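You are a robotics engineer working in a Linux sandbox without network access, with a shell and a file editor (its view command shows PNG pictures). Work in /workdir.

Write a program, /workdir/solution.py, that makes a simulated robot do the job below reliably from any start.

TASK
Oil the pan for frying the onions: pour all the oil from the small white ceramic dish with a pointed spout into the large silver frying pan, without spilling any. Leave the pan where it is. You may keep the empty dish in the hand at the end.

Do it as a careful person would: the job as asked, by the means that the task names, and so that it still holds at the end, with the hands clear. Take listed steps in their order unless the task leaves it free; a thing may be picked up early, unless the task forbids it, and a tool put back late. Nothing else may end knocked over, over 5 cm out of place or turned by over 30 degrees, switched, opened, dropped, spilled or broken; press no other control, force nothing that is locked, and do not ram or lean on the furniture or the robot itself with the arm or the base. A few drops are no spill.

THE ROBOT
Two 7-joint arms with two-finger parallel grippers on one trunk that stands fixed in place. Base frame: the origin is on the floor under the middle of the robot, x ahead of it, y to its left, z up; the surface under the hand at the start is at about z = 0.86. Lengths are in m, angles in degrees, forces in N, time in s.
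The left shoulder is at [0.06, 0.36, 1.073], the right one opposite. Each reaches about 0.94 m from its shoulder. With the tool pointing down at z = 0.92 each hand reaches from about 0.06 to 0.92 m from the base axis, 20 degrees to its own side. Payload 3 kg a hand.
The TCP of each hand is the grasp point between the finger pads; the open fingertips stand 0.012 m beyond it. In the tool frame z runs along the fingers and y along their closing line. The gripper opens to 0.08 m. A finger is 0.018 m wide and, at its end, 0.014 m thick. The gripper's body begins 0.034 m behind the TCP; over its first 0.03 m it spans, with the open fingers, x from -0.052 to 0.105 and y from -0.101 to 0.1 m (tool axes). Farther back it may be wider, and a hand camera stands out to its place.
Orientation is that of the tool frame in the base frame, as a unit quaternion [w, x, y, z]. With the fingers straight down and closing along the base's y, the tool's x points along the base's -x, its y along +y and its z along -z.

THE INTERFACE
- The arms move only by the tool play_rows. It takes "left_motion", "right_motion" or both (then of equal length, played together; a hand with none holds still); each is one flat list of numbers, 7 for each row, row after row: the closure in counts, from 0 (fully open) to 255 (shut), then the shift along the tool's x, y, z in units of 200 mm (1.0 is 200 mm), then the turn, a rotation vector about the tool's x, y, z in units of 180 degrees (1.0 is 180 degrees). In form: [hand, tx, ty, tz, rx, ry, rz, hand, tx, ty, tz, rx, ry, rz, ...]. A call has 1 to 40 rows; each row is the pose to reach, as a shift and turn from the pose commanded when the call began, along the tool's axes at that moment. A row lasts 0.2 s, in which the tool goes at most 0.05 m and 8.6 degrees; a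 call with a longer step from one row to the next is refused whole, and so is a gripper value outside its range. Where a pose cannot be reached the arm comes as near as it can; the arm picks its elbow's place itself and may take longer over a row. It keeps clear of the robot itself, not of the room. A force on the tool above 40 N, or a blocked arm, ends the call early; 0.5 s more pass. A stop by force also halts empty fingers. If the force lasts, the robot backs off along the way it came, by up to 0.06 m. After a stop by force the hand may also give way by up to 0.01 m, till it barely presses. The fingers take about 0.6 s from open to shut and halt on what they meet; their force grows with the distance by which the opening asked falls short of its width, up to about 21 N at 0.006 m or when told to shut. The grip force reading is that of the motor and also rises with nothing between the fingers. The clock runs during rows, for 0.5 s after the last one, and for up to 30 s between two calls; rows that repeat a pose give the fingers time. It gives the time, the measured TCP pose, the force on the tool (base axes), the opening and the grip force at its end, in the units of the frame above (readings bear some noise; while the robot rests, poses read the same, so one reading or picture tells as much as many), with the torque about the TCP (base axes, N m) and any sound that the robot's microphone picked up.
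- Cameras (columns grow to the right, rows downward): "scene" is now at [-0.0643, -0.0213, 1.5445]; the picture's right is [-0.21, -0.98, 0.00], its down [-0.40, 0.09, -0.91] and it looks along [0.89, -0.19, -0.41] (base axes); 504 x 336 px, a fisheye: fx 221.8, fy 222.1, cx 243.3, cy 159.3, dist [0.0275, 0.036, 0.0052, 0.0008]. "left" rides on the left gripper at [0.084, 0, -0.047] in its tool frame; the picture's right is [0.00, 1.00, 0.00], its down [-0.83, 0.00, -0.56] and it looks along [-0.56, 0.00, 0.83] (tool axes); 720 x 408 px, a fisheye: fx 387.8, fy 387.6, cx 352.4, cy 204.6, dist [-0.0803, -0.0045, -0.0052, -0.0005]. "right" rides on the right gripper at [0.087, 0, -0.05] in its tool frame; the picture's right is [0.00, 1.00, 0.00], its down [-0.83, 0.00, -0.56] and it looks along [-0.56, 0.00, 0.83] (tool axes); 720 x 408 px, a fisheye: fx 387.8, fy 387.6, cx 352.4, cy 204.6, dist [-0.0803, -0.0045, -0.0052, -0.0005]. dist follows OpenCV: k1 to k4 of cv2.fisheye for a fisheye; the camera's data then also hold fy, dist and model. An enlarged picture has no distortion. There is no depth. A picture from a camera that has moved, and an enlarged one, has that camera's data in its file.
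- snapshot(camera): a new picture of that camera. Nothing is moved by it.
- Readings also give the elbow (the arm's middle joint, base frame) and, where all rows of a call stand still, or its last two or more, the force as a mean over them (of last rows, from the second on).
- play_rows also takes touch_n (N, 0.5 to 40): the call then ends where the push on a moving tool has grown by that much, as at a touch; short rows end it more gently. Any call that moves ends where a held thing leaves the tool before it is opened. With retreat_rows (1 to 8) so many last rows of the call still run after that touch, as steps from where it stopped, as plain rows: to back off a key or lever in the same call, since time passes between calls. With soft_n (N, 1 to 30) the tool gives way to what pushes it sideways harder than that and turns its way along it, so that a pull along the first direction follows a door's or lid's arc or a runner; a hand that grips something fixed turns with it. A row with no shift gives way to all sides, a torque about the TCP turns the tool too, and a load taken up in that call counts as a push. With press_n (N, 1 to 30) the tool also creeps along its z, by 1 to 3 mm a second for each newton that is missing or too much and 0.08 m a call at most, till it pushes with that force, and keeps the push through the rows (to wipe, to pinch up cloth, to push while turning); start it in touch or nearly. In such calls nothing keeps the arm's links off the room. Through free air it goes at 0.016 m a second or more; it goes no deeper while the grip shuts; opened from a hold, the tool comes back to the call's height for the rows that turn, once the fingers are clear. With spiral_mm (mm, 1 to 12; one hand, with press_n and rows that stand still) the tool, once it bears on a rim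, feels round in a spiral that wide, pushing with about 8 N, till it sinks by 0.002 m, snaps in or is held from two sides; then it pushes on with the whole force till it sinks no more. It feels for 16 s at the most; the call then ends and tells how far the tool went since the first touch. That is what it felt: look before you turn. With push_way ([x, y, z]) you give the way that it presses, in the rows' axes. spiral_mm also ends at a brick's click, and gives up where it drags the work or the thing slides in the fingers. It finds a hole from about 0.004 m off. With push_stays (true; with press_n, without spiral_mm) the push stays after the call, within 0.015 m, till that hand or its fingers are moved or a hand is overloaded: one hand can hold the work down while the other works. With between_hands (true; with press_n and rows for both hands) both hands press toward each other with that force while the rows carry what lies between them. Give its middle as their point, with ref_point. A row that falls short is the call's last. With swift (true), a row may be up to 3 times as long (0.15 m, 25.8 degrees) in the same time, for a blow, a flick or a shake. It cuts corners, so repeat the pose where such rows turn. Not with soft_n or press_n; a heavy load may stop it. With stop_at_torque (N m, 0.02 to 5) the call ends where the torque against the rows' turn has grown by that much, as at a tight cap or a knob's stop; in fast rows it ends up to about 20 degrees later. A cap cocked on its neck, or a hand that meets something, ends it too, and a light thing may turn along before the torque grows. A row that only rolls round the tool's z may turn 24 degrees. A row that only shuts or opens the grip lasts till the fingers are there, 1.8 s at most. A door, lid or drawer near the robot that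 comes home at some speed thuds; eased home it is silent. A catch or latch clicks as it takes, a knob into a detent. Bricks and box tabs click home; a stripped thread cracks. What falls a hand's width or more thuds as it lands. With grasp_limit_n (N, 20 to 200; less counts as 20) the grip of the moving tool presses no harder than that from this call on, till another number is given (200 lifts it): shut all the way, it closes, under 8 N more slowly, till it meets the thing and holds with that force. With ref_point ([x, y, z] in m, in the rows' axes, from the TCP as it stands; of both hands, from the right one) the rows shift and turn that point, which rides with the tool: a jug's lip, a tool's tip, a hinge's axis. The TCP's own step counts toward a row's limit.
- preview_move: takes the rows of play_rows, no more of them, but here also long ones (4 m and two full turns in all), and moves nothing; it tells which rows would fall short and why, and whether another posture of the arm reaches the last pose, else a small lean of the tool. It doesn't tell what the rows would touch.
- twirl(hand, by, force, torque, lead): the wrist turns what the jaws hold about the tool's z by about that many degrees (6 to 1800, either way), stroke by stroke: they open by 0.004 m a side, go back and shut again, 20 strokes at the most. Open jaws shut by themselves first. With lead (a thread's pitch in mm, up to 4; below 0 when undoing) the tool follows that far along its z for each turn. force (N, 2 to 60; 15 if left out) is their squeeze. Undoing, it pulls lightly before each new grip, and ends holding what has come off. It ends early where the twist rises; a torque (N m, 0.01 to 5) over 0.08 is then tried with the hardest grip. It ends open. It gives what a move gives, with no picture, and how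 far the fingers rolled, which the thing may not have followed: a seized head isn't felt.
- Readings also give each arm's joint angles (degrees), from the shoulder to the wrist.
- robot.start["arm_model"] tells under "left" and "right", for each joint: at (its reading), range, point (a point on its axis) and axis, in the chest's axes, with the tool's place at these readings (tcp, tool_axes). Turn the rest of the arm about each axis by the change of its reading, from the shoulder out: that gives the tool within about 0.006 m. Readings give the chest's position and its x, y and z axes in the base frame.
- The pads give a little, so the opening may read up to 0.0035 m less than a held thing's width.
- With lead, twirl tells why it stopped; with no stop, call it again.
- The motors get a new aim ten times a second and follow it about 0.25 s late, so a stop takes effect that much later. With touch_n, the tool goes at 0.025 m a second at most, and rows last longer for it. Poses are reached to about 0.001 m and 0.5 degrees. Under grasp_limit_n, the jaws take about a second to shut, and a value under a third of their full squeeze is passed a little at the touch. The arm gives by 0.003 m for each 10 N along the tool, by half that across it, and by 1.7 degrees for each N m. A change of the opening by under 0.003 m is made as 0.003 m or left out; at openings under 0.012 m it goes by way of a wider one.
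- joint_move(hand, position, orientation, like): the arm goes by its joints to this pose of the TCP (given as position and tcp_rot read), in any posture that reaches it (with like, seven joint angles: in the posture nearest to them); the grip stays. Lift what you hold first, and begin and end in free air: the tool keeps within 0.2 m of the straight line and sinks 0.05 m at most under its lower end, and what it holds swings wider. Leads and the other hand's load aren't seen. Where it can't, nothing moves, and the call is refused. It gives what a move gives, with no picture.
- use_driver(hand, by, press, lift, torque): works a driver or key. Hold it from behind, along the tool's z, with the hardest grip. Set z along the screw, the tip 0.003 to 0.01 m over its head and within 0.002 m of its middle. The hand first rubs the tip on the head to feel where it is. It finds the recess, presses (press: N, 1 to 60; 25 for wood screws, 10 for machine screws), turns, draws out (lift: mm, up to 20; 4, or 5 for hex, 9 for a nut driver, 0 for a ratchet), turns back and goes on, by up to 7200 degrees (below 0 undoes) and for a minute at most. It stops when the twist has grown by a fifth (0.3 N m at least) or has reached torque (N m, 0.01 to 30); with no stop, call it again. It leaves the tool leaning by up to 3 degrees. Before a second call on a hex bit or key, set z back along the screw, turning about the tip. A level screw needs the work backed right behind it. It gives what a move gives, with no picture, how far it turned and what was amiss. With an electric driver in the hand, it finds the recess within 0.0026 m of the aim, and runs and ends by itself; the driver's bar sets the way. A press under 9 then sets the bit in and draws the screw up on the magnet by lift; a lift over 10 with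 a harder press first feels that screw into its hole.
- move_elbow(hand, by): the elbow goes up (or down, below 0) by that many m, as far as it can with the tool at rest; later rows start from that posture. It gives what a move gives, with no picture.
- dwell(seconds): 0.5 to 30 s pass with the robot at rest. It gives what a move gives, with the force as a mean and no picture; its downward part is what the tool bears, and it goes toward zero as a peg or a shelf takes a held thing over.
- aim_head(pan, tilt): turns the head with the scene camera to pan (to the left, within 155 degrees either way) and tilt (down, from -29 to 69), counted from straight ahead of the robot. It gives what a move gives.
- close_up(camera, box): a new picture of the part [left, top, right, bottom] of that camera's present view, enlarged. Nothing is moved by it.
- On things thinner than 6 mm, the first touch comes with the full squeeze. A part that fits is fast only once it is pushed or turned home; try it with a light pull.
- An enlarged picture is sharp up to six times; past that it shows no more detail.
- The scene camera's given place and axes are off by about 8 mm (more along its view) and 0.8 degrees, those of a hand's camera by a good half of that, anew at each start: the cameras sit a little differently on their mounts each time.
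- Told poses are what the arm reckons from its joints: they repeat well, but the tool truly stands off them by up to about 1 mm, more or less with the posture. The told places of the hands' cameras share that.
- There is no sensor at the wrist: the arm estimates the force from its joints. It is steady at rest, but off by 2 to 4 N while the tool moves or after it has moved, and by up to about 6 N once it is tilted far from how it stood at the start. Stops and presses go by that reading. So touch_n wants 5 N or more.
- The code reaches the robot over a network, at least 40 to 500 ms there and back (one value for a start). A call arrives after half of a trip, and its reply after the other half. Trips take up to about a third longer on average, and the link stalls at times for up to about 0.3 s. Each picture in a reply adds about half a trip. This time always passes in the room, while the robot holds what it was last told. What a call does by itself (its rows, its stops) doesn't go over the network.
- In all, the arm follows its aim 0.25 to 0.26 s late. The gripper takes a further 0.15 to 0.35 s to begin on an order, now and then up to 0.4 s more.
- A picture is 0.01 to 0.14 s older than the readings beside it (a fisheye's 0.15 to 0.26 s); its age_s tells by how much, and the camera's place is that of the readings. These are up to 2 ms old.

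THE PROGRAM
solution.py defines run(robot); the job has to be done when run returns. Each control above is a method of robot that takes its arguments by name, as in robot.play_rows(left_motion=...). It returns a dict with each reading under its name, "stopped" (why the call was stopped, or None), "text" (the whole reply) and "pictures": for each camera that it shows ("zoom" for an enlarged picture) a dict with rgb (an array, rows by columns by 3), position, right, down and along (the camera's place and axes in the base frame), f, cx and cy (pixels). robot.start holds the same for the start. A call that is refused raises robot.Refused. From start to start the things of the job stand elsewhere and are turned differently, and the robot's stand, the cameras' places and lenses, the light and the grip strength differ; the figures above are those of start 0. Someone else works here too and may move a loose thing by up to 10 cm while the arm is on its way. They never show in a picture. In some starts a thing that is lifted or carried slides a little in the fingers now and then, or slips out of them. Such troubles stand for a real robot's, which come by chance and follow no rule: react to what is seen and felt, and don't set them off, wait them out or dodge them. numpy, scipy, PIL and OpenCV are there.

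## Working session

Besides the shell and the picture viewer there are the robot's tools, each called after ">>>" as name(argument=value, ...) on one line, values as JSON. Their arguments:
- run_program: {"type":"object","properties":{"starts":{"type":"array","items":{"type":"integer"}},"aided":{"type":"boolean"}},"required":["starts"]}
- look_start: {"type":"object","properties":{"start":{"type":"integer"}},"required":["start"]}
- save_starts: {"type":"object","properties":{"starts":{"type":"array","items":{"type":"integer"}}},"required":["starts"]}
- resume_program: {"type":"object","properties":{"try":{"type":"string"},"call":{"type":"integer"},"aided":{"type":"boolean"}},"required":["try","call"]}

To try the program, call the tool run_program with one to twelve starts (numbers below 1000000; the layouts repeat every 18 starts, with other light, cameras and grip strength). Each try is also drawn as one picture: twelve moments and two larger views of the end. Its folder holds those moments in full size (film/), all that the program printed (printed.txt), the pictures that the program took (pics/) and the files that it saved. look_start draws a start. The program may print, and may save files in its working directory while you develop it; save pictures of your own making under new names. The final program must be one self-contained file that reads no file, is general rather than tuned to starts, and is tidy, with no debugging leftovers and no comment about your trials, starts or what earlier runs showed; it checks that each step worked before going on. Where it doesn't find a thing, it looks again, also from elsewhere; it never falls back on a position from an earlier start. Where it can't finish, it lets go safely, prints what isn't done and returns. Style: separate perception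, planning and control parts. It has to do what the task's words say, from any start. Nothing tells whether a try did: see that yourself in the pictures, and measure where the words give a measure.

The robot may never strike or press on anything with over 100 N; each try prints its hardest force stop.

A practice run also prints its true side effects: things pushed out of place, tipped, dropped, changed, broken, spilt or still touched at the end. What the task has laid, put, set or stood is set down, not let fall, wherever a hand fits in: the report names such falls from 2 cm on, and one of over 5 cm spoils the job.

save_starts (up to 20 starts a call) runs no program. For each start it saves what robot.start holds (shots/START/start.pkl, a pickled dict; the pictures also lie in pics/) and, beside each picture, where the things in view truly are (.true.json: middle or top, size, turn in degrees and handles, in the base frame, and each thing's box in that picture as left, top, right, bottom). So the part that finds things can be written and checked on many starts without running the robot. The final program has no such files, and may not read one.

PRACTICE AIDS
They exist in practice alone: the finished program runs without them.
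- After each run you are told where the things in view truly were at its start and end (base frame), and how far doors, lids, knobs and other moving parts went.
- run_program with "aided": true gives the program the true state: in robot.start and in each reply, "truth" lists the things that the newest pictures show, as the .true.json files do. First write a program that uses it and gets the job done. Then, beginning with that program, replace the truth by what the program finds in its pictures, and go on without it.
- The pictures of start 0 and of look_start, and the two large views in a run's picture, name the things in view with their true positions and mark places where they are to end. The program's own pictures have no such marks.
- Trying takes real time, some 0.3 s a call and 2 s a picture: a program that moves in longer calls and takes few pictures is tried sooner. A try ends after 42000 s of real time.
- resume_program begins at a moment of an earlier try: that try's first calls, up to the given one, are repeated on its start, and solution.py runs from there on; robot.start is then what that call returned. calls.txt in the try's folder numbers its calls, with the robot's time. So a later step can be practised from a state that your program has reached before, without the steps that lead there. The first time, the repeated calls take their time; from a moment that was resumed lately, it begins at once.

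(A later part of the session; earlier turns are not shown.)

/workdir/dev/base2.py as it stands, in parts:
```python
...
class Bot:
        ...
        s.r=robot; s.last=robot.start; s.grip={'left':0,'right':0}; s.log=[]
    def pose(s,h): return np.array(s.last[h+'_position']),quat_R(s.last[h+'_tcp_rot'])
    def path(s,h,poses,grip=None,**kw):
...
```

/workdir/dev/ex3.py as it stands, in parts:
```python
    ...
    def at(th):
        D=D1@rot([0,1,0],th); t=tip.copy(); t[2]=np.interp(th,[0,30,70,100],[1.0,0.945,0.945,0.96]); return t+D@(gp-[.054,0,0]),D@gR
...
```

View /workdir/pics/t.png

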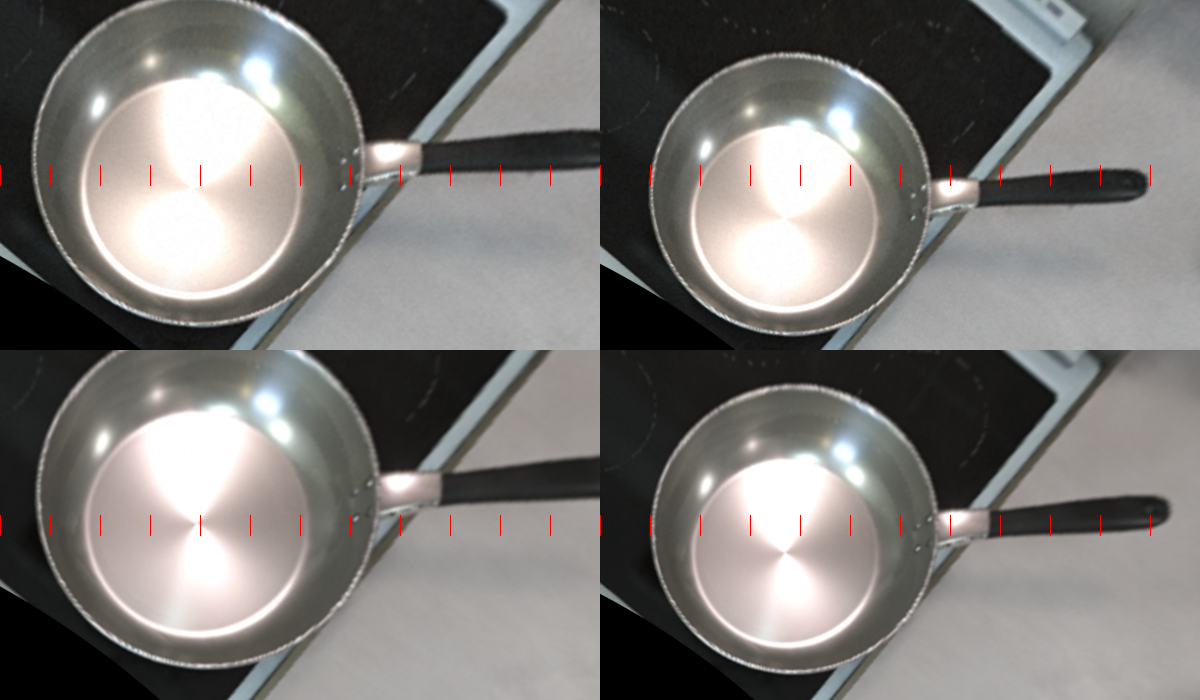

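```bash
cd /workdir; cat > dev/p0_head.py <<'E'
"""Pour the oil from the small spouted dish into the frying pan.

The left hand pinches the dish by its side wall, carries it level to the pan and tips it
over its spout, low above the pan's bottom. The right hand and the head only watch.
Lengths are in m and angles in degrees; poses are 4 x 4 matrices in the base frame.
"""
from dataclasses import dataclass, field

import cv2
import numpy as np
from scipy import ndimage
from scipy.spatial.transform import Rotation

# ----------------------------------------------------------------------------------------
# Shapes and geometry
# ----------------------------------------------------------------------------------------

X, Y, Z = np.eye(3)
WORKTOP_Z = 0.86

# The dish's frame lies in the middle of its rim, with x toward the spout.
DISH_HEIGHT = 0.040
DISH_WALL = 0.0025
DISH_WALL_LEAN = 11.0
DISH_RIM = np.array([  # angle from the spout, outer radius
    (0, 0.0536), (10, 0.0482), (15, 0.0458), (20, 0.0440), (25, 0.0424), (30, 0.0413),
    (40, 0.0401), (90, 0.0398), (150, 0.0398), (160, 0.0406), (170, 0.0418), (180, 0.0435)])
DISH_SIDE = np.array([  # depth under the rim, outer radius
    (0.0, 0.040), (0.010, 0.038), (0.021, 0.0355), (0.029, 0.033), (0.035, 0.027),
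    (0.040, 0.020)])
SPOUT = np.array([DISH_RIM[0, 1], 0.0, 0.0])
OIL_DEPTH = 0.024

PAN_RADIUS = 0.146
PAN_RIM_Z = WORKTOP_Z + 0.061
PAN_FLOOR_RADIUS = 0.10
PAN_FLOOR_Z = WORKTOP_Z + 0.005
HANDLE_END = 0.35
HANDLE_WIDTH = 0.03
HANDLE_TOP_Z = WORKTOP_Z + 0.091

BOWL_RADII = np.arange(0.056, 0.105, 0.004)
BOWL_RIM_Z = WORKTOP_Z + 0.075


def shift(vector):
    pose = np.eye(4)
    pose[:3, 3] = vector
    return pose


def turn(axis, degrees):
    pose = np.eye(4)
    pose[:3, :3] = cv2.Rodrigues(np.radians(degrees) * np.asarray(axis, float))[0]
    return pose


def nudge(change):
    """The pose for a shift and a rotation vector (in degrees), six numbers in all."""
    return shift(change[:3]) @ turn(change[3:], 1.0)


def rotation_vector(pose):
    return Rotation.from_matrix(pose[:3, :3]).as_rotvec(degrees=True)


def apply(pose, points):
    return np.asarray(points) @ pose[:3, :3].T + pose[:3, 3]


def heading(degrees):
    angle = np.radians(degrees)
    return np.stack([np.cos(angle), np.sin(angle), np.zeros_like(angle)], axis=-1)


def bearing(vector):
    return np.degrees(np.arctan2(vector[1], vector[0]))


def wrap(degrees):
    return (degrees + 180.0) % 360.0 - 180.0


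def tilt_of(pose):
    return np.degrees(np.arccos(np.clip(pose[2, 2], -1.0, 1.0)))


def rim_points(angles):
    radii = np.interp(np.abs(wrap(np.asarray(angles, float))), *DISH_RIM.T)
    return radii[..., None] * heading(angles)


@dataclass
class Pan:
    middle: np.ndarray
    handle_bearing: float


@dataclass
class Bowl:
    middle: np.ndarray
    radius: float


E
cat > dev/p1_perc.py <<'E'
# ----------------------------------------------------------------------------------------
# Perception
# ----------------------------------------------------------------------------------------

# Log RGB to brightness, green against red, and yellow against blue.
OPPONENT = np.array([[1 / 3, 1 / 3, 1 / 3], [-2.0, 2.0, 0.0], [0.75, 0.75, -1.5]], np.float32)
MOUNT_SPREAD = np.array([0.004, 0.004, 0.008, 0.5, 0.5, 0.5])


class View:
    """A picture with its camera; `mount` corrects how the camera sits, in its own axes."""

    def __init__(self, picture, mount=None):
        self.picture = picture
        self.mount = np.zeros(6) if mount is None else mount
        self.pose = shift(picture["position"])
        self.pose[:3, :3] = np.array([picture[axis] for axis in ("right", "down", "along")]).T
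        rgb = np.asarray(picture["rgb"], np.float32)
        self.colours = np.log(cv2.GaussianBlur(rgb, (0, 0), 0.8) + 12.0) @ OPPONENT.T

    def project(self, points, mount=None):
        camera = self.pose @ nudge(self.mount if mount is None else mount)
        x, y, z = np.moveaxis((points - camera[:3, 3]) @ camera[:3, :3], -1, 0)
        picture = self.picture
        radius = np.maximum(np.hypot(x, y), 1e-9)
        angle = np.minimum(np.arctan2(radius, z), 1.5)
        if picture.get("model") == "fisheye":
            spread = angle * np.polyval([*picture["dist"][::-1], 1.0], angle ** 2)
        else:
            spread = np.tan(angle)
        scale = spread / radius
        return np.stack([picture["cx"] + picture["f"] * x * scale,
                         picture["cy"] + picture.get("fy", picture["f"]) * y * scale], axis=-1)

    def contains(self, pixels):
        rows, columns = self.colours.shape[:2]
        return np.all((pixels > 2) & (pixels < [columns - 3, rows - 3]), axis=-1)

    def sample(self, pixels, image=None):
        grid = pixels.reshape(-1, pixels.shape[-2], 2).astype(np.float32)
        values = cv2.remap(self.colours if image is None else image, grid, None,
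                           cv2.INTER_LINEAR, borderMode=cv2.BORDER_REPLICATE)
        return values.reshape(*pixels.shape[:-1], -1)

    def colour_of(self, points):
        """The median colour at these points, or None where they are out of the picture."""
        pixels = self.project(points)
        pixels = pixels[self.contains(pixels)]
        return np.median(self.sample(pixels), axis=0) if len(pixels) > len(points) / 3 else None


def edge_directions(colours):
    """Edges as complex numbers: twice the gradient's angle, with a length from 0 to 1."""
    along_rows, along_columns = np.gradient(colours, axis=(0, 1))
    tensor = ((along_columns + 1j * along_rows) ** 2).sum(axis=-1)
    strength = np.abs(tensor)
    grain = np.median(strength[strength > 0]) if strength.any() else 1.0
    return (tensor / (strength + 8.0 * grain + 2e-5)).astype(np.complex64)


def normals_of(outline):
    """Unit normals of a closed plane outline, pointing out of an anticlockwise one."""
    tangents = np.roll(outline, -1, axis=-2) - np.roll(outline, 1, axis=-2)
    normals = np.stack([tangents[..., 1], -tangents[..., 0]], axis=-1)
    return normals / np.maximum(np.linalg.norm(normals, axis=-1, keepdims=True), 1e-12)


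class EdgeMap:
    """The edges of a view as they would lie on a level plane, seen from straight above."""

    def __init__(self, view, middle, half_size, step):
        self.step = step
        self.corner = np.asarray(middle, float) - [half_size, half_size, 0.0]
        ticks = np.arange(0.0, 2 * half_size, step)
        grid = self.corner + ticks[None, :, None] * X + ticks[:, None, None] * Y
        pixels = view.project(grid)
        pixels_per_cell = np.median(np.linalg.norm(np.diff(pixels, axis=1), axis=-1))
        softened = cv2.GaussianBlur(view.colours, (0, 0), max(0.4 * pixels_per_cell, 0.3))
        seen = view.contains(pixels)
        colours = cv2.GaussianBlur(view.sample(pixels, softened), (0, 0), 0.7) * seen[..., None]
        self.edges = edge_directions(colours) * ndimage.binary_erosion(seen, iterations=2)

    def match(self, outline, normals=None):
        """For each cell, how well edges follow the outline placed there, from -1 to 1."""
        normals = normals_of(outline[:, :2]) if normals is None else normals
        cells = np.rint(outline[:, :2] / self.step).astype(int)
        reach = np.abs(cells).max()
        kernel = np.zeros((2 * reach + 1, 2 * reach + 1), np.complex64)
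        np.add.at(kernel, (cells[:, 1] + reach, cells[:, 0] + reach),
                  (normals[:, 0] + 1j * normals[:, 1]) ** 2 / len(outline))
        return sum(cv2.filter2D(np.ascontiguousarray(part(self.edges)), -1,
                                np.ascontiguousarray(part(kernel)), borderType=cv2.BORDER_CONSTANT)
                   for part in (np.real, np.imag))

    def peaks(self, score, least, apart):
        """The (cell, place) of each local best of a score, the best first."""
        tops = score == ndimage.maximum_filter(score, size=2 * int(apart / self.step) + 1)
        cells = sorted(map(tuple, np.argwhere(tops & (score >= least))), key=lambda c: -score[c])
        return [(cell, self.corner + self.step * np.array([cell[1], cell[0], 0.0]))
                for cell in cells]


def circle(radius, count=120):
    return radius * heading(np.linspace(0.0, 360.0, count, endpoint=False))


def disc(middle, radius):
    return middle + np.vstack([circle(part * radius, 24) for part in (0.3, 0.55, 0.8, 1.0)])


RIM_ANGLES = np.arange(1.5, 360.0, 3.0)
RIM_OUTER = rim_points(RIM_ANGLES)
RIM_INNER = RIM_OUTER - DISH_WALL * np.c_[normals_of(RIM_OUTER[:, :2]), np.zeros(len(RIM_OUTER))]


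def looks_like_oil(view, dish):
    """Whether the inside of a standing dish is darker and greener than the worktop round it."""
    inside = view.colour_of(disc(apply(dish, -OIL_DEPTH * Z), 0.02))
    around = view.colour_of(apply(dish, circle(0.07) - DISH_HEIGHT * Z))
    if inside is None or around is None:
        return False
    brightness, green, _ = inside - around
    return green > 0.05 and brightness < 0.1


def spot_dish(view, near, reach):
    """The rough pose of the dish within reach of a place on the worktop, or None."""
    edge_map = EdgeMap(view, [*near[:2], WORKTOP_Z + DISH_HEIGHT], reach + 0.06, 0.002)
    yaws = np.arange(0.0, 360.0, 6.0)
    outline = (RIM_OUTER + RIM_INNER) / 2
    scores = np.array([edge_map.match(apply(turn(Z, yaw), outline)) for yaw in yaws])
    for cell, place in edge_map.peaks(scores.max(axis=0), 0.35, 0.03)[:6]:
        by_yaw = scores[:, cell[0], cell[1]]
        dish = shift(place) @ turn(Z, yaws[by_yaw.argmax()])
        has_spout = by_yaw.max() - np.median(by_yaw) > 0.04
        if has_spout and looks_like_oil(view, dish):
            return dish
    return None


def rim_edges(view, dish, mount, reach):
    """Where the rim is seen within `reach` pixels of where it should be.

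    Gives, for each rim point, the pixel, the normal and a weight from 0 to 1.
    """
    outer = view.project(apply(dish, RIM_OUTER), mount)
    inner = view.project(apply(dish, RIM_INNER), mount)
    normals = normals_of(outer)
    offsets = np.arange(-reach - 1.0, reach + 1.01, 0.5)

    def steepness(pixels):
        colours = view.sample(pixels[:, None] + offsets[:, None] * normals[:, None])
        slopes = ndimage.uniform_filter1d(colours[:, 4:] - colours[:, :-4], 3, axis=0, mode="wrap")
        return np.sqrt(np.linalg.norm(slopes, axis=-1))

    response = steepness(outer) + 0.6 * steepness(inner)
    found = offsets[2:-2][response.argmax(axis=1)]
    contrast = response.max(axis=1) / (response.min(axis=1) + 0.02)
    weights = np.clip(contrast - 1.0, 0.0, 1.0) * view.contains(outer)
    return outer + found[:, None] * normals, normals, weights


def fit_rim(views, dish, dish_spread, mount, mount_spread, reaches, used=True):
    """Fit the dish's pose, and the mount of the one camera that took the views, to its rim.

    The spreads say how far each may be off. Gives the pose, the mount and, for each view,
    the share of the rim that lies on an edge.
    """
    spread = np.r_[dish_spread, mount_spread]

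    def unpack(state):
        change = state * spread
        return dish @ nudge(change[:6]), mount + change[6:]

    def misses(state, edges):
        pose, camera = unpack(state)
        rim = apply(pose, RIM_OUTER)
        return np.concatenate([((view.project(rim, camera) - pixels) * normals).sum(axis=1)
                               for view, (pixels, normals, _) in zip(views, edges)])

    state = np.zeros(12)
    for reach in reaches:
        edges = [rim_edges(view, *unpack(state), reach) for view in views]
        trust = np.concatenate([weights * used for _, _, weights in edges])
        for tolerance in (reach / 2, reach / 4, reach / 6):
            miss = misses(state, edges)
            slopes = np.array([misses(state + 1e-3 * unit, edges) - miss for unit in np.eye(12)])
            slopes /= 1e-3
            weighted = slopes * 0.2 * trust / (1.0 + (miss / max(tolerance, 0.7)) ** 2)
            state -= np.linalg.solve(weighted @ slopes.T + np.eye(12), weighted @ miss + state)
    edges = [rim_edges(view, *unpack(state), 6.0) for view in views]
    on_edge = (np.abs(misses(state, edges)) < 1.6).reshape(len(views), -1)
    support = [(hits * weights * used).sum() / max((weights * used).sum(), 30.0)
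               for hits, (_, _, weights) in zip(on_edge, edges)]
    return (*unpack(state), support)


def spot_pan(view, near, reach):
    """The middle of the pan's rim within reach of a place, or None."""
    edge_map = EdgeMap(view, [*near[:2], PAN_RIM_Z], reach + PAN_RADIUS, 0.004)
    score = np.max([edge_map.match(circle(PAN_RADIUS + extra))
                    for extra in (-0.004, 0.0, 0.004)], axis=0)
    peaks = edge_map.peaks(score, 0.4, PAN_RADIUS)
    return peaks[0][1] if peaks else None


def handle_bearing(views, pan_middle):
    """The way that the pan's handle points: that of two long edges a handle's width apart."""
    bearings = np.arange(0.0, 360.0, 1.0)
    lengths = np.linspace(PAN_RADIUS + 0.02, HANDLE_END - 0.02, 30)
    score = np.zeros(len(bearings))
    for view in views:
        edge_map = EdgeMap(view, [*pan_middle[:2], HANDLE_TOP_Z - 0.015], HANDLE_END + 0.03, 0.003)
        across = np.arange(-0.033, 0.0331, 0.003)
        ahead, aside = heading(bearings), heading(bearings + 90.0)
        points = (pan_middle + lengths[:, None, None, None] * ahead
                  + across[:, None, None] * aside)
        cells = np.rint((points - edge_map.corner) / edge_map.step).astype(int)
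        sides = np.real(edge_map.edges[cells[..., 1], cells[..., 0]]
                        * np.exp(-2j * np.radians(bearings + 90.0))).mean(axis=0)
        apart = round(HANDLE_WIDTH / 0.003)
        sides = ndimage.maximum_filter1d(sides, 3, axis=0)
        score += np.minimum(sides[apart:], sides[:-apart]).max(axis=0)
    return bearings[ndimage.uniform_filter1d(score, 5, mode="wrap").argmax()]


def spot_bowls(view, near, reach):
    """Other bowls on the worktop, which the hand has to keep clear of."""
    edge_map = EdgeMap(view, [*near[:2], BOWL_RIM_Z], reach + BOWL_RADII[-1], 0.003)
    scores = np.array([edge_map.match(circle(radius)) for radius in BOWL_RADII])
    return [Bowl(place, BOWL_RADII[scores[:, cell[0], cell[1]].argmax()])
            for cell, place in edge_map.peaks(scores.max(axis=0), 0.42, BOWL_RADII[0])]


E
cat > dev/t_spot.py <<'E'
import pickle,json,time
exec(open('dev/p0_head.py').read()+open('dev/p1_perc.py').read())
np.set_printoptions(precision=3,suppress=True)
for s in range(18):
    st=pickle.load(open(f'shots/{s}/start.pkl','rb')); T={t['name']:t for t in json.load(open(f'shots/{s}/pics/000_scene.true.json'))['things']}
    V={c:View(p) for c,p in st['pictures'].items()}
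    d=T['oil dish']; c=np.array(d['centre'])-0.005*heading(d['yaw']); pan=np.array(T['frying pan']['centre'])-0.1025*heading(50.)
    t0=time.time(); D=spot_dish(V['left'],[0.55,0.35],0.35); t1=time.time()-t0
    out=f'{s} {t1:.1f}s '
    if D is not None:
        D2,m,sup=fit_rim([V['left']],D,[.005,.005,.003,1e-3,1e-3,8],np.zeros(6),MOUNT_SPREAD,(5,3,3))
        out+=f"dish {((D[:2,3]-c[:2])*1e3).round()} {wrap(bearing(D[:,0])-d['yaw']):.0f} fit {wrap(bearing(D2[:,0])-d['yaw']):.0f} {sup[0]:.2f}"
    else: out+='no dish'
    for cam in ('right','scene'):
        P=spot_pan(V[cam],[0.55,-0.1],0.4); out+=f" pan {None if P is None else ((P-pan)[:2]*1e3).round()}"
    out+=f" h {handle_bearing([V['scene'],V['left']],P)}"
    off=pan-[0.573,-0.2355,0]
    out+=' bowls '+' '.join(f'{(b.middle-off)[:2]}/{b.radius:.3f}' for b in spot_bowls(V['left'],c,0.35))
    print(out)
E
python3 dev/t_spot.py
```

```text
0 0.8s dish [ 5. -6.] 3 fit -2 0.64 pan [-13.  -2.] pan [-13. -18.] h 50.0 bowls [0.726 0.337]/0.072 [0.753 0.529]/0.088 [0.864 0.382]/0.056 [0.837 0.247]/0.056
1 0.7s dish [-3.  3.] -1 fit 0 0.69 pan [-3. -2.] pan [5. 2.] h 48.0 bowls [0.872 0.397]/0.060 [0.731 0.349]/0.076 [0.761 0.553]/0.092 [0.827 0.256]/0.056 [0.704 0.502]/0.064
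2 0.7s dish [-4. -4.] 7 fit 4 0.46 pan [-9. -8.] pan [ 3. -4.] h 48.0 bowls [0.758 0.532]/0.092 [0.728 0.337]/0.072 [0.863 0.388]/0.056 [0.827 0.253]/0.056 [0.71  0.721]/0.104
3 0.8s dish [1. 1.] -3 fit -5 0.74 pan [ 3. -2.] pan [-13.   6.] h 48.0 bowls [0.883 0.396]/0.060 [0.769 0.54 ]/0.096 [0.736 0.342]/0.076 [0.844 0.261]/0.056 [0.73  0.741]/0.104
4 0.8s dish [286. 234.] -33 fit -30 0.53 pan [ 1. -8.] pan [-15.  12.] h 47.0 bowls [0.738 0.344]/0.076 [0.765 0.545]/0.092 [0.879 0.395]/0.056
5 0.7s dish [1. 6.] 3 fit 0 0.87 pan [  3. -10.] pan [ 7. -2.] h 50.0 bowls [0.724 0.355]/0.072 [0.859 0.403]/0.056 [0.757 0.544]/0.092 [0.811 0.259]/0.056 [0.709 0.727]/0.104
6 0.7s dish [-4.  1.] 7 fit 1 0.92 pan [ 3. -2.] pan [ -5. -14.] h 48.0 bowls [0.733 0.345]/0.076 [0.874 0.396]/0.056 [0.829 0.258]/0.056 [0.772 0.546]/0.096 [0.703 0.507]/0.064 [0.841 0.585]/0.056
7 0.7s dish [-2.  4.] 0 fit 2 0.68 pan [-3. -2.] pan [-7.  2.] h 48.0 bowls [0.756 0.537]/0.092 [0.867 0.396]/0.056 [0.726 0.345]/0.072 [0.831 0.264]/0.056 [0.72  0.738]/0.104 [0.885 0.072]/0.056
8 0.7s dish [-9. -2.] 5 fit 1 0.43 pan [ 9. -8.] pan [-3.  4.] h 48.0 bowls [0.867 0.392]/0.056 [0.723 0.344]/0.076 [0.822 0.257]/0.056 [0.702 0.503]/0.064
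9 0.7s dish [ 4. -6.] 2 fit -2 0.68 pan [3. 8.] pan [ 7. -8.] h 48.0 bowls [0.764 0.539]/0.092 [0.731 0.335]/0.072 [0.875 0.38 ]/0.056 [0.833 0.245]/0.060
10 0.7s dish [-3. -2.] 5 fit -1 0.63 pan [ 3. -0.] pan [19.  4.] h 50.0 bowls [0.727 0.338]/0.072 [0.868 0.386]/0.056 [0.754 0.539]/0.092 [0.838 0.248]/0.056
11 0.7s dish [ 4. -9.] 2 fit -2 0.65 pan [ 1. -2.] pan [-11.  14.] h 48.0 bowls [0.88 0.39]/0.056 [0.766 0.537]/0.092 [0.736 0.339]/0.076 [0.841 0.252]/0.056
12 0.7s dish [ 7. -2.] 2 fit 2 0.85 pan [-1. -2.] pan [-1. -2.] h 48.0 bowls [0.762 0.533]/0.092 [0.873 0.392]/0.056 [0.732 0.341]/0.072 [0.834 0.26 ]/0.056 [0.9   0.593]/0.056 [0.723 0.719]/0.104
13 0.7s dish [-5. -1.] 0 fit -2 0.77 pan [ 1. -4.] pan [-7. -4.] h 47.0 bowls [0.866 0.39 ]/0.056 [0.752 0.534]/0.092 [0.725 0.342]/0.072 [0.83  0.258]/0.056 [0.719 0.726]/0.104
14 0.7s dish [-7. -2.] 1 fit 0 0.76 pan [  1. -10.] pan [-11.   2.] h 47.0 bowls [0.724 0.341]/0.072 [0.859 0.392]/0.056 [0.694 0.707]/0.104 [0.814 0.248]/0.056 [0.76  0.536]/0.092
15 0.7s dish [-1. -4.] -4 fit -0 0.76 pan [ 1. -4.] pan [  5. -16.] h 49.0 bowls [0.757 0.54 ]/0.092 [0.73  0.336]/0.072 [0.871 0.381]/0.056 [0.832 0.246]/0.060
16 0.7s no dish pan [ 3. -2.] pan [ -1. -14.] h 49.0 bowls [0.729 0.343]/0.076 [0.759 0.544]/0.092 [0.876 0.394]/0.056
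17 0.8s dish [1. 1.] 1 fit -1 0.71 pan [-3.  4.] pan [-3. -4.] h 48.0 bowls [0.728 0.34 ]/0.072 [0.761 0.544]/0.092 [0.866 0.385]/0.056 [0.824 0.247]/0.060
```

```bash
cd /workdir; python3 - <<'E'
s=open('dev/p1_perc.py').read()
old=s[s.index('def spot_dish'):s.index('def rim_edges')]
new='''def spot_dishes(view, near, reach):
    """Rough poses of what looks like the dish within reach of a place, the likeliest first."""
    edge_map = EdgeMap(view, [*near[:2], WORKTOP_Z + DISH_HEIGHT], reach + 0.06, 0.002)
    yaws = np.arange(0.0, 360.0, 6.0)
    outline = (RIM_OUTER + RIM_INNER) / 2
    scores = np.array([edge_map.match(apply(turn(Z, yaw), outline)) for yaw in yaws])
    clutter = cv2.blur(np.abs(edge_map.edges), (70, 70))
    dishes = []
    for cell, place in edge_map.peaks(scores.max(axis=0) - 0.5 * clutter, 0.25, 0.03)[:6]:
        by_yaw = scores[:, cell[0], cell[1]]
        dish = shift(place) @ turn(Z, yaws[by_yaw.argmax()])
        has_spout = by_yaw.max() - np.median(by_yaw) > 0.04
        if has_spout and looks_like_oil(view, dish):
            dishes.append(dish)
    return dishes


'''
s=s.replace(old,new)
s=s.replace('def spot_pan(','''def track_in_hand(view, dish, grasp):
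    """Find the held dish again, given its last pose and the tool's pose in its frame.

    It can slide along its wall, sink, and swing about the line on which the fingers close.
    Gives its pose and the share of its rim that was seen there.
    """
    used = np.abs(wrap(RIM_ANGLES - bearing(grasp[:3, 3]))) > 25.0
    edges = edge_directions(cv2.GaussianBlur(view.colours, (0, 0), 2.0))
    edges = np.dstack([edges.real, edges.imag])
    tool_in_dish = np.linalg.inv(grasp)
    guesses = np.array([
        dish @ grasp @ shift(sink * Z) @ turn(Y, swing) @ tool_in_dish @ turn(Z, slide)
        for sink in np.arange(-0.003, 0.0151, 0.0015)
        for swing in np.arange(-20.0, 20.1, 2.0)
        for slide in np.arange(-12.0, 12.1, 3.0)])
    scores = 0.0
    for outline in (RIM_OUTER, RIM_INNER):
        pixels = view.project(outline @ guesses[:, :3, :3].mT + guesses[:, None, :3, 3])
        normals = normals_of(pixels) @ [1.0, 1.0j]
        agreement = np.real(view.sample(pixels, edges) @ [1.0, 1.0j] * normals.conj() ** 2)
        scores = scores + (agreement * view.contains(pixels) * used).sum(axis=1)
    spread = [0.002, 0.002, 0.002, 3.0, 3.0, 3.0]
    fits = [fit_rim([view], guess, spread, view.mount, np.zeros(6), (6, 4, 3), used)
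            for guess in (dish, guesses[scores.argmax()])]
    pose, _, support = max(fits, key=lambda fit: fit[2][0])
    return pose, support[0]


def oil_tint(view, dish):
    """How much yellower the inside of the held dish is at the oil's level than at the rim."""
    angles = np.linspace(-50.0, 50.0, 21)
    low = [radius * heading(angles) - OIL_DEPTH * Z for radius in (0.018, 0.023, 0.028)]
    high = [0.93 * rim_points(angles) - depth * Z for depth in (0.004, 0.007)]
    low, high = (view.colour_of(apply(dish, np.vstack(part))) for part in (low, high))
    return 0.0 if low is None or high is None else (low - high)[2]


def spot_pan(''')
open('dev/p1_perc.py','w').write(s)
E
cat > dev/p2_plan.py <<'E'
# ----------------------------------------------------------------------------------------
# Planning
# ----------------------------------------------------------------------------------------

TOOL_DOWN = turn(Y, 180.0)
CAMERA_IN_TOOL = np.array([0.084, 0.0, -0.047])
CAMERA_SLANT = 34.2

GRASP_DEPTH = 0.006      # of the TCP under the rim: the inner finger stays out of the oil
GRASP_LEAN = 10.0        # away from the spout: the wrist stays higher during the pour
GRASP_ANGLES = (90.0, 105.0, 75.0, 120.0)
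HOVER = 0.09
LAST_LOOK = 0.032

CARRY_GAP = 0.03         # under the dish's foot, which takes it over cutlery
SAFETY_GAP = 0.018
TURN_ON_THE_WAY = 60.0
POUR_BEARINGS = (-100.0, -85.0, -115.0, -70.0, -130.0, -150.0)  # from the line shoulder to pan
POUR_OFFSETS = (0.0, 0.025, 0.05)                               # toward the shoulder
POUR_FALL = 0.035        # a longer fall makes the oil splash
POUR_TILT = 100.0
POUR_STEP = 6.0          # a slower tilt breaks the stream into drops

DISH_POINTS = np.vstack(
    [rim_points(np.arange(0.0, 360.0, 20.0))]
    + [circle(radius, 12) - depth * Z for depth, radius in DISH_SIDE[2:]])
HAND_POINTS = np.vstack(
    [[(x, y, z) for x in (-0.025, 0.025) for y in (-0.101, -0.07, 0.07, 0.101)
      for z in (-0.034, -0.07, -0.12)]]
    + [[(x, y, z) for x in (-0.052, 0.06, 0.105) for y in (-0.03, 0.03) for z in (-0.034, -0.075)]]
    + [circle(0.055, 12) - back * Z for back in (0.10, 0.13, 0.16, 0.20, 0.26)])


@dataclass
class Scene:
    pan: Pan
    bowls: list = field(default_factory=list)

    def height(self, points):
        """The top of what stands under each point, with flanks that allow for error."""
        offset = points[..., :2] - self.pan.middle[:2]
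        radius = np.linalg.norm(offset, axis=-1)
        top = np.interp(
            radius,
            [PAN_FLOOR_RADIUS - 0.005, PAN_RADIUS - 0.015, PAN_RADIUS + 0.015, PAN_RADIUS + 0.04],
            [PAN_FLOOR_Z, PAN_RIM_Z, PAN_RIM_Z, WORKTOP_Z])
        way = heading(self.pan.handle_bearing)[:2]
        along = np.clip(offset @ way, PAN_RADIUS, HANDLE_END)
        aside = np.linalg.norm(offset - along[..., None] * way, axis=-1)
        ridge = np.interp(along, [PAN_RADIUS, HANDLE_END - 0.1], [PAN_RIM_Z, HANDLE_TOP_Z])
        top = np.maximum(top, ridge - 3.0 * np.maximum(aside - HANDLE_WIDTH, 0.0))
        for bowl in self.bowls:
            outside = np.linalg.norm(points[..., :2] - bowl.middle[:2], axis=-1) - bowl.radius
            top = np.maximum(top, WORKTOP_Z + bowl.radius - 6.0 * np.maximum(outside - 0.008, 0.0))
        return top

    def gap(self, points):
        return (points[..., 2] - self.height(points)).min()


class Kinematics:
    """One arm. Like the robot, it follows a path with the least motion of its joints."""

    def __init__(self, start, hand):
        model = start["arm_model"][hand]
        chest = shift(start["chest position"])
        chest[:3, :3] = np.array(start["chest axes"]).T
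        self.home = np.array(model["at"])
        self.low, self.high = np.array(model["range"]).T
        self.points = apply(chest, model["point"])
        self.axes = np.array(model["axis"]) @ chest[:3, :3].T
        tool = shift(model["tcp"])
        tool[:3, :3] = np.array(model["tool_axes"]).T
        self.tool = chest @ tool
        self.shoulder = self.points[0]

    def chain(self, joints):
        """The tool's pose, and a point and the axis of each joint."""
        moved, points, axes = np.eye(4), [], []
        for point, axis, angle in zip(self.points, self.axes, joints - self.home):
            points.append(moved[:3, :3] @ point + moved[:3, 3])
            axes.append(moved[:3, :3] @ axis)
            link = turn(axis, angle)
            link[:3, 3] = point - link[:3, :3] @ point
            moved = moved @ link
        return moved @ self.tool, np.array(points), np.array(axes)

    def solve(self, joints, target):
        """The nearby joint angles that reach the target, and their chain; None if none do."""
        for _ in range(8):
            tool, points, axes = self.chain(joints)
            twist = cv2.Rodrigues(target[:3, :3] @ tool[:3, :3].T)[0].ravel()
            error = np.r_[target[:3, 3] - tool[:3, 3], 0.2 * twist]
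            if np.linalg.norm(error) < 0.001:
                return joints, points, axes
            slopes = np.vstack([np.cross(axes, tool[:3, 3] - points).T, 0.2 * axes.T])
            step = slopes.T @ np.linalg.solve(slopes @ slopes.T + 1e-4 * np.eye(6), error)
            joints = np.clip(joints + np.clip(np.degrees(step), -20.0, 20.0), self.low, self.high)
        return None

    def follow(self, joints, path, scene):
        """The last joint angles and a cost of following the tool path; None if it fails."""
        track, surface = [np.array(joints, float)], []
        for target in path:
            solved = self.solve(track[-1], target)
            if solved is None:
                return None
            angles, points, axes = solved
            track.append(angles)
            links = [points[5] + side * axes[5] for side in (-0.07, 0.0, 0.07)]
            links += [points[3], (points[3] + points[5]) / 2]
            surface.append(np.array(links) - 0.06 * Z)
        track = np.array(track)
        spare = np.minimum(track[1:] - self.low, self.high - track[1:]).min()
        spare = min(spare, track[1:, 3].min() - 35.0)  # a straight elbow counts as a limit
        gap = scene.gap(np.array(surface))
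        if spare < 1.0 or gap < 0.005:
            return None
        fastest = np.abs(np.diff(track, axis=0)).max()
        cost = (max(20.0 - spare, 0.0) / 10.0) ** 2 + max(fastest - 12.0, 0.0) / 4.0
        return track[-1], cost + max(0.03 - gap, 0.0) / 0.02 + 0.02 * len(path)


def eased(rows):
    """Fractions from 0 to 1 that start and end gently; no step is over 1 / rows."""
    count = max(int(np.ceil(rows)), 1) + 3
    speeds = np.minimum(np.minimum(np.arange(1, count + 1), np.arange(count, 0, -1)), 4)
    return np.cumsum(speeds) / speeds.sum()


def yaw_between(start, end):
    return wrap(bearing(end[:3, 0]) - bearing(start[:3, 0]))


def glide(start, end, yaw=None, step=0.04, step_turn=7.5):
    """Poses along a straight line, turning by `yaw` about the vertical on the way."""
    yaw = yaw_between(start, end) if yaw is None else yaw
    lean = rotation_vector(start.T @ turn(Z, -yaw) @ end)
    travel = end[:3, 3] - start[:3, 3]
    rows = max(np.linalg.norm(travel) / step, np.hypot(yaw, np.linalg.norm(lean)) / step_turn)
    path = []
    for part in eased(rows):
        pose = turn(Z, part * yaw) @ start @ turn(lean, part)
        pose[:3, 3] = start[:3, 3] + part * travel
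        path.append(pose)
    return path


def looking_at(target, way, slant, distance):
    """The tool pose whose camera faces the target along a bearing, slanted from the vertical."""
    tool = turn(Z, way) @ turn(Y, CAMERA_SLANT - slant) @ TOOL_DOWN
    sight = np.sin(np.radians(slant)) * heading(way) - np.cos(np.radians(slant)) * Z
    return shift(target - distance * sight - tool[:3, :3] @ CAMERA_IN_TOOL) @ tool


def wall_grasp(side, angle):
    """The tool's pose in the dish's frame for a pinch this many degrees from the spout."""
    radius = DISH_SIDE[0, 1] - DISH_WALL / 2 - GRASP_DEPTH * np.tan(np.radians(DISH_WALL_LEAN))
    return (turn(Z, side * (angle - 90.0)) @ shift([0.0, side * radius, -GRASP_DEPTH])
            @ turn(X, -side * DISH_WALL_LEAN) @ turn(Y, -GRASP_LEAN) @ TOOL_DOWN)


def rise_needed(dish, grasp, scene):
    """By how much a pose of the held dish must rise for dish and hand to clear everything."""
    return SAFETY_GAP - scene.gap(apply(dish, np.vstack([DISH_POINTS, apply(grasp, HAND_POINTS)])))


def raised(dishes, grasp, scene, least, climb):
    """The poses, each lifted just clear, with no more than `climb` from one to the next."""
    rises = np.array([max(rise_needed(dish, grasp, scene), least) for dish in dishes])
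    rows_apart = np.abs(np.subtract.outer(*[np.arange(len(dishes))] * 2))
    rises = (rises - climb * rows_apart).max(axis=1)
    return [shift(rise * Z) @ dish for rise, dish in zip(rises, dishes)]


def standing(place, yaw):
    return shift([*place[:2], WORKTOP_Z + DISH_HEIGHT]) @ turn(Z, yaw)


def carry_path(dish, place, yaw, grasp, scene):
    """Poses of the level dish, low over things, to above a place while it turns by `yaw`."""
    start = standing(dish[:3, 3], bearing(dish[:3, 0]))
    end = standing(place, bearing(dish[:3, 0]) + yaw)
    way = raised([start] + glide(start, end, yaw, step=0.028, step_turn=7.0),
                 grasp, scene, CARRY_GAP, 0.015)
    rim_clear = PAN_RIM_Z + SAFETY_GAP + DISH_HEIGHT
    for pose in way:
        if np.linalg.norm(pose[:2, 3] - scene.pan.middle[:2]) < PAN_RADIUS:
            pose[2, 3] = max(pose[2, 3], rim_clear)
    return way


def tilted(spot, yaw, tilt):
    """The dish with its spout at pouring height over a spot, tipped toward a bearing."""
    return (shift([*spot[:2], PAN_FLOOR_Z + POUR_FALL]) @ turn(Z, yaw) @ turn(Y, tilt)
            @ shift(-SPOUT))


def pour_path(dish, spot, grasp, scene):
    """Poses of the dish: down into the pan while the oil still stays in, then one sweep."""
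    yaw = bearing(dish[:3, 1]) - 90.0
    first = max(tilt_of(dish), 18.0)
    tilts = np.linspace(first, POUR_TILT, max(int(np.ceil((POUR_TILT - first) / POUR_STEP)), 1) + 1)
    sweep = raised([tilted(spot, yaw, tilt) for tilt in tilts], grasp, scene, 0.0, 0.015)
    lowering = glide(dish, sweep[0], yaw=0.0, step=0.025, step_turn=POUR_STEP)
    return raised(lowering[:-1], grasp, scene, 0.0, 0.025) + sweep


@dataclass
class Transport:
    """The dish's way to the pan: a turn where it is, then the carry, then the pour."""
    cost: float
    turning: list
    carrying: list
    pouring: list
    spot: np.ndarray


def pour_spots(arm, scene):
    to_pan = bearing(scene.pan.middle - arm.shoulder)
    return [(offset / 0.025, scene.pan.middle - offset * heading(to_pan))
            for offset in POUR_OFFSETS]


def plan_transport(arm, joints, dish, grasp, scene):
    """The best way to the pan that the arm can follow to the end of the pour, or None."""
    to_pan = bearing(scene.pan.middle - arm.shoulder)
    arm_swing = to_pan - bearing(dish[:3, 3] - arm.shoulder)
    roll_sense = np.sign(arm.chain(joints)[2][-1, 2])
    best = None
    for spot_cost, spot in pour_spots(arm, scene):
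        for rank, pour_bearing in enumerate(POUR_BEARINGS):
            cost = spot_cost + 0.1 * rank
            if best and best.cost < cost + 0.8:
                continue
            short = wrap(to_pan + pour_bearing - bearing(dish[:3, 0]))
            yaw = min((short, short - np.copysign(360.0, short)), key=lambda way: abs(
                joints[-1] + roll_sense * (way - arm_swing) - (arm.low[-1] + arm.high[-1]) / 2))
            place = spot - SPOUT[0] * heading(to_pan + pour_bearing)
            for first in {0.0, yaw - np.clip(yaw, -TURN_ON_THE_WAY, TURN_ON_THE_WAY)}:
                turning = carry_path(dish, dish[:3, 3], first, grasp, scene) if first else []
                carrying = carry_path(dish @ turn(Z, first), place, yaw - first, grasp, scene)
                pouring = pour_path(carrying[-1], spot, grasp, scene)
                way = [pose @ grasp for pose in turning + carrying + pouring]
                followed = arm.follow(joints, way, scene)
                if followed:
                    total = cost + followed[1] + 0.03 * len(carrying)
                    if not best or total < best.cost:
                        best = Transport(total, turning, carrying, pouring, spot)
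    return best


def plan_grasps(arm, joints, tool, dish, scene):
    """Each (grasp, tool path to above it) that leads on to a whole pour, the best first."""
    options = []
    for rank, angle in enumerate(GRASP_ANGLES):
        for side in (-1, 1):
            grasp = wall_grasp(side, angle)
            gap = scene.gap(apply(dish @ grasp, HAND_POINTS))
            cost = 0.4 * rank + max(0.03 - gap, 0.0) / 0.015
            if gap < 0.004 or sum(option[0] < cost + 2.0 for option in options) > 1:
                continue
            hover = dish @ grasp @ shift(-HOVER * Z)
            short = yaw_between(tool, hover)
            for yaw in (short, short - np.copysign(360.0, short)):
                approach = glide(tool, hover, yaw)
                reached = arm.follow(joints, approach + glide(hover, dish @ grasp), scene)
                transport = reached and plan_transport(arm, reached[0], dish, grasp, scene)
                if transport:
                    options.append((cost + reached[1] + transport.cost, grasp, approach))
    return [option[1:] for option in sorted(options, key=lambda option: option[0])]


E
cat > dev/t_plan.py <<'E'
import pickle,json,time,sys
exec(''.join(open(f'dev/{f}.py').read() for f in ('p0_head','p1_perc','p2_plan')))
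np.set_printoptions(precision=3,suppress=True,linewidth=200)
st=pickle.load(open('shots/0/start.pkl','rb')); arm=Kinematics(st,'left')
rng=np.random.default_rng(int(sys.argv[1])); bad=0
for i in range(int(sys.argv[2])):
    off=np.array([rng.choice([-.05,0,.05]),rng.choice([0,.05,.1]),0])
    scene=Scene(Pan(np.array([.573,-.2355,PAN_RIM_Z])+off,50.),[Bowl(np.array([.73,.342,0])+off,.076),Bowl(np.array([.757,.537,0])+off,.092)])
    dish=standing(np.array([rng.uniform(.44,.555),rng.uniform(.23,.43),0])+off,rng.uniform(-180,180))
    if dish[0,3]<.43: dish[0,3]=.43
    tool=looking_at(dish[:3,3],45.,30,.2); q=arm.follow(arm.home,glide(arm.tool,tool),scene)[0]
    t0=time.time(); o=plan_grasps(arm,q,tool,dish,scene); dt=time.time()-t0
    if not o: print('NONE',off,dish[:2,3],round(bearing(dish[:,0]))); continue
    g,ap=o[0]; q1,c1=arm.follow(q,ap+glide(ap[-1],dish@g),scene); tr=plan_transport(arm,q1,dish,g,scene)
    if i<12 or tr.cost+c1>5: print(f'{dt:.1f}s',off[:2],dish[:2,3],round(bearing(dish[:,0])),'n',len(o),'grasp',round(bearing(g[:,3])),f'cost {c1:.1f} {tr.cost:.1f} rows',len(tr.turning),len(tr.carrying),len(tr.pouring),'bear',round(bearing(tr.carrying[-1][:,0])),'off',round(np.linalg.norm(tr.spot-scene.pan.middle),3),'maxturnz',max([p[2,3] for p in tr.turning]+[0]).__round__(3))
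print('carry z',np.array([p[2,3]-.9 for p in tr.carrying]))
print('tip z',[(round(tilt_of(p)),round(apply(p,SPOUT)[2].item(),3)) for p in tr.pouring])
E
python3 dev/t_plan.py 0 40
```

```text
1.2s [0.05 0.05] [0.521 0.288] -174 n 3 grasp -90 cost 0.8 1.5 rows 0 21 21 bear -144 off 0.0 maxturnz 0
2.6s [-0.05  0.1 ] [0.495 0.451] 83 n 3 grasp 90 cost 1.4 3.0 rows 29 25 21 bear -147 off 0.0 maxturnz 0.951
0.7s [0.   0.05] [0.548 0.443] -179 n 2 grasp -75 cost 1.2 1.9 rows 0 26 21 bear -147 off 0.0 maxturnz 0
2.4s [0.  0.1] [0.444 0.476] -117 n 8 grasp -105 cost 0.9 2.0 rows 0 26 20 bear -129 off 0.0 maxturnz 0
2.2s [-0.05  0.1 ] [0.452 0.39 ] -28 n 4 grasp 90 cost 0.4 1.5 rows 0 23 20 bear -147 off 0.0 maxturnz 0
1.8s [0. 0.] [0.454 0.364] 53 n 2 grasp -90 cost 0.2 2.0 rows 0 33 20 bear -149 off 0.0 maxturnz 0
2.1s [-0.05  0.05] [0.434 0.479] 173 n 5 grasp 105 cost 0.8 2.9 rows 0 27 21 bear -150 off 0.025 maxturnz 0
3.1s [0.  0.1] [0.515 0.468] -40 n 6 grasp -90 cost 0.8 1.9 rows 0 25 20 bear -144 off 0.0 maxturnz 0
0.9s [0.05 0.  ] [0.573 0.335] -68 n 2 grasp -90 cost 0.5 1.6 rows 0 24 20 bear -147 off 0.0 maxturnz 0
1.7s [0.   0.05] [0.542 0.467] -51 n 4 grasp -90 cost 0.5 1.8 rows 0 27 21 bear -147 off 0.0 maxturnz 0
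3.5s [0.05 0.05] [0.527 0.399] -58 n 4 grasp -90 cost 0.9 1.9 rows 0 25 21 bear -144 off 0.0 maxturnz 0
2.2s [0.05 0.05] [0.592 0.325] 44 n 2 grasp -90 cost 0.2 1.9 rows 0 31 20 bear -144 off 0.0 maxturnz 0
1.9s [-0.05  0.  ] [0.474 0.415] 168 n 3 grasp -75 cost 3.2 2.8 rows 0 27 21 bear -152 off 0.0 maxturnz 0
1.2s [0.05 0.  ] [0.589 0.426] 165 n 1 grasp -75 cost 2.3 3.1 rows 0 27 20 bear -147 off 0.0 maxturnz 0
NONE [0. 0. 0.] [0.552 0.408] 116
1.8s [0.05 0.  ] [0.552 0.319] 155 n 1 grasp -75 cost 2.4 2.9 rows 0 24 20 bear -147 off 0.0 maxturnz 0
carry z [0.03  0.03  0.03  0.03  0.03  0.03  0.03  0.03  0.03  0.03  0.03  0.03  0.03  0.03  0.03  0.03  0.036 0.049 0.064 0.079 0.079 0.079 0.079 0.079 0.079 0.079]
tip z [(2, 0.973), (5, 0.962), (9, 0.945), (14, 0.928), (16, 0.916), (18, 0.911), (24, 0.906), (30, 0.901), (36, 0.9), (41, 0.9), (47, 0.9), (53, 0.9), (59, 0.9), (65, 0.9), (71, 0.9), (77, 0.9), (82, 0.9), (88, 0.9), (94, 0.909), (100, 0.923)]
```

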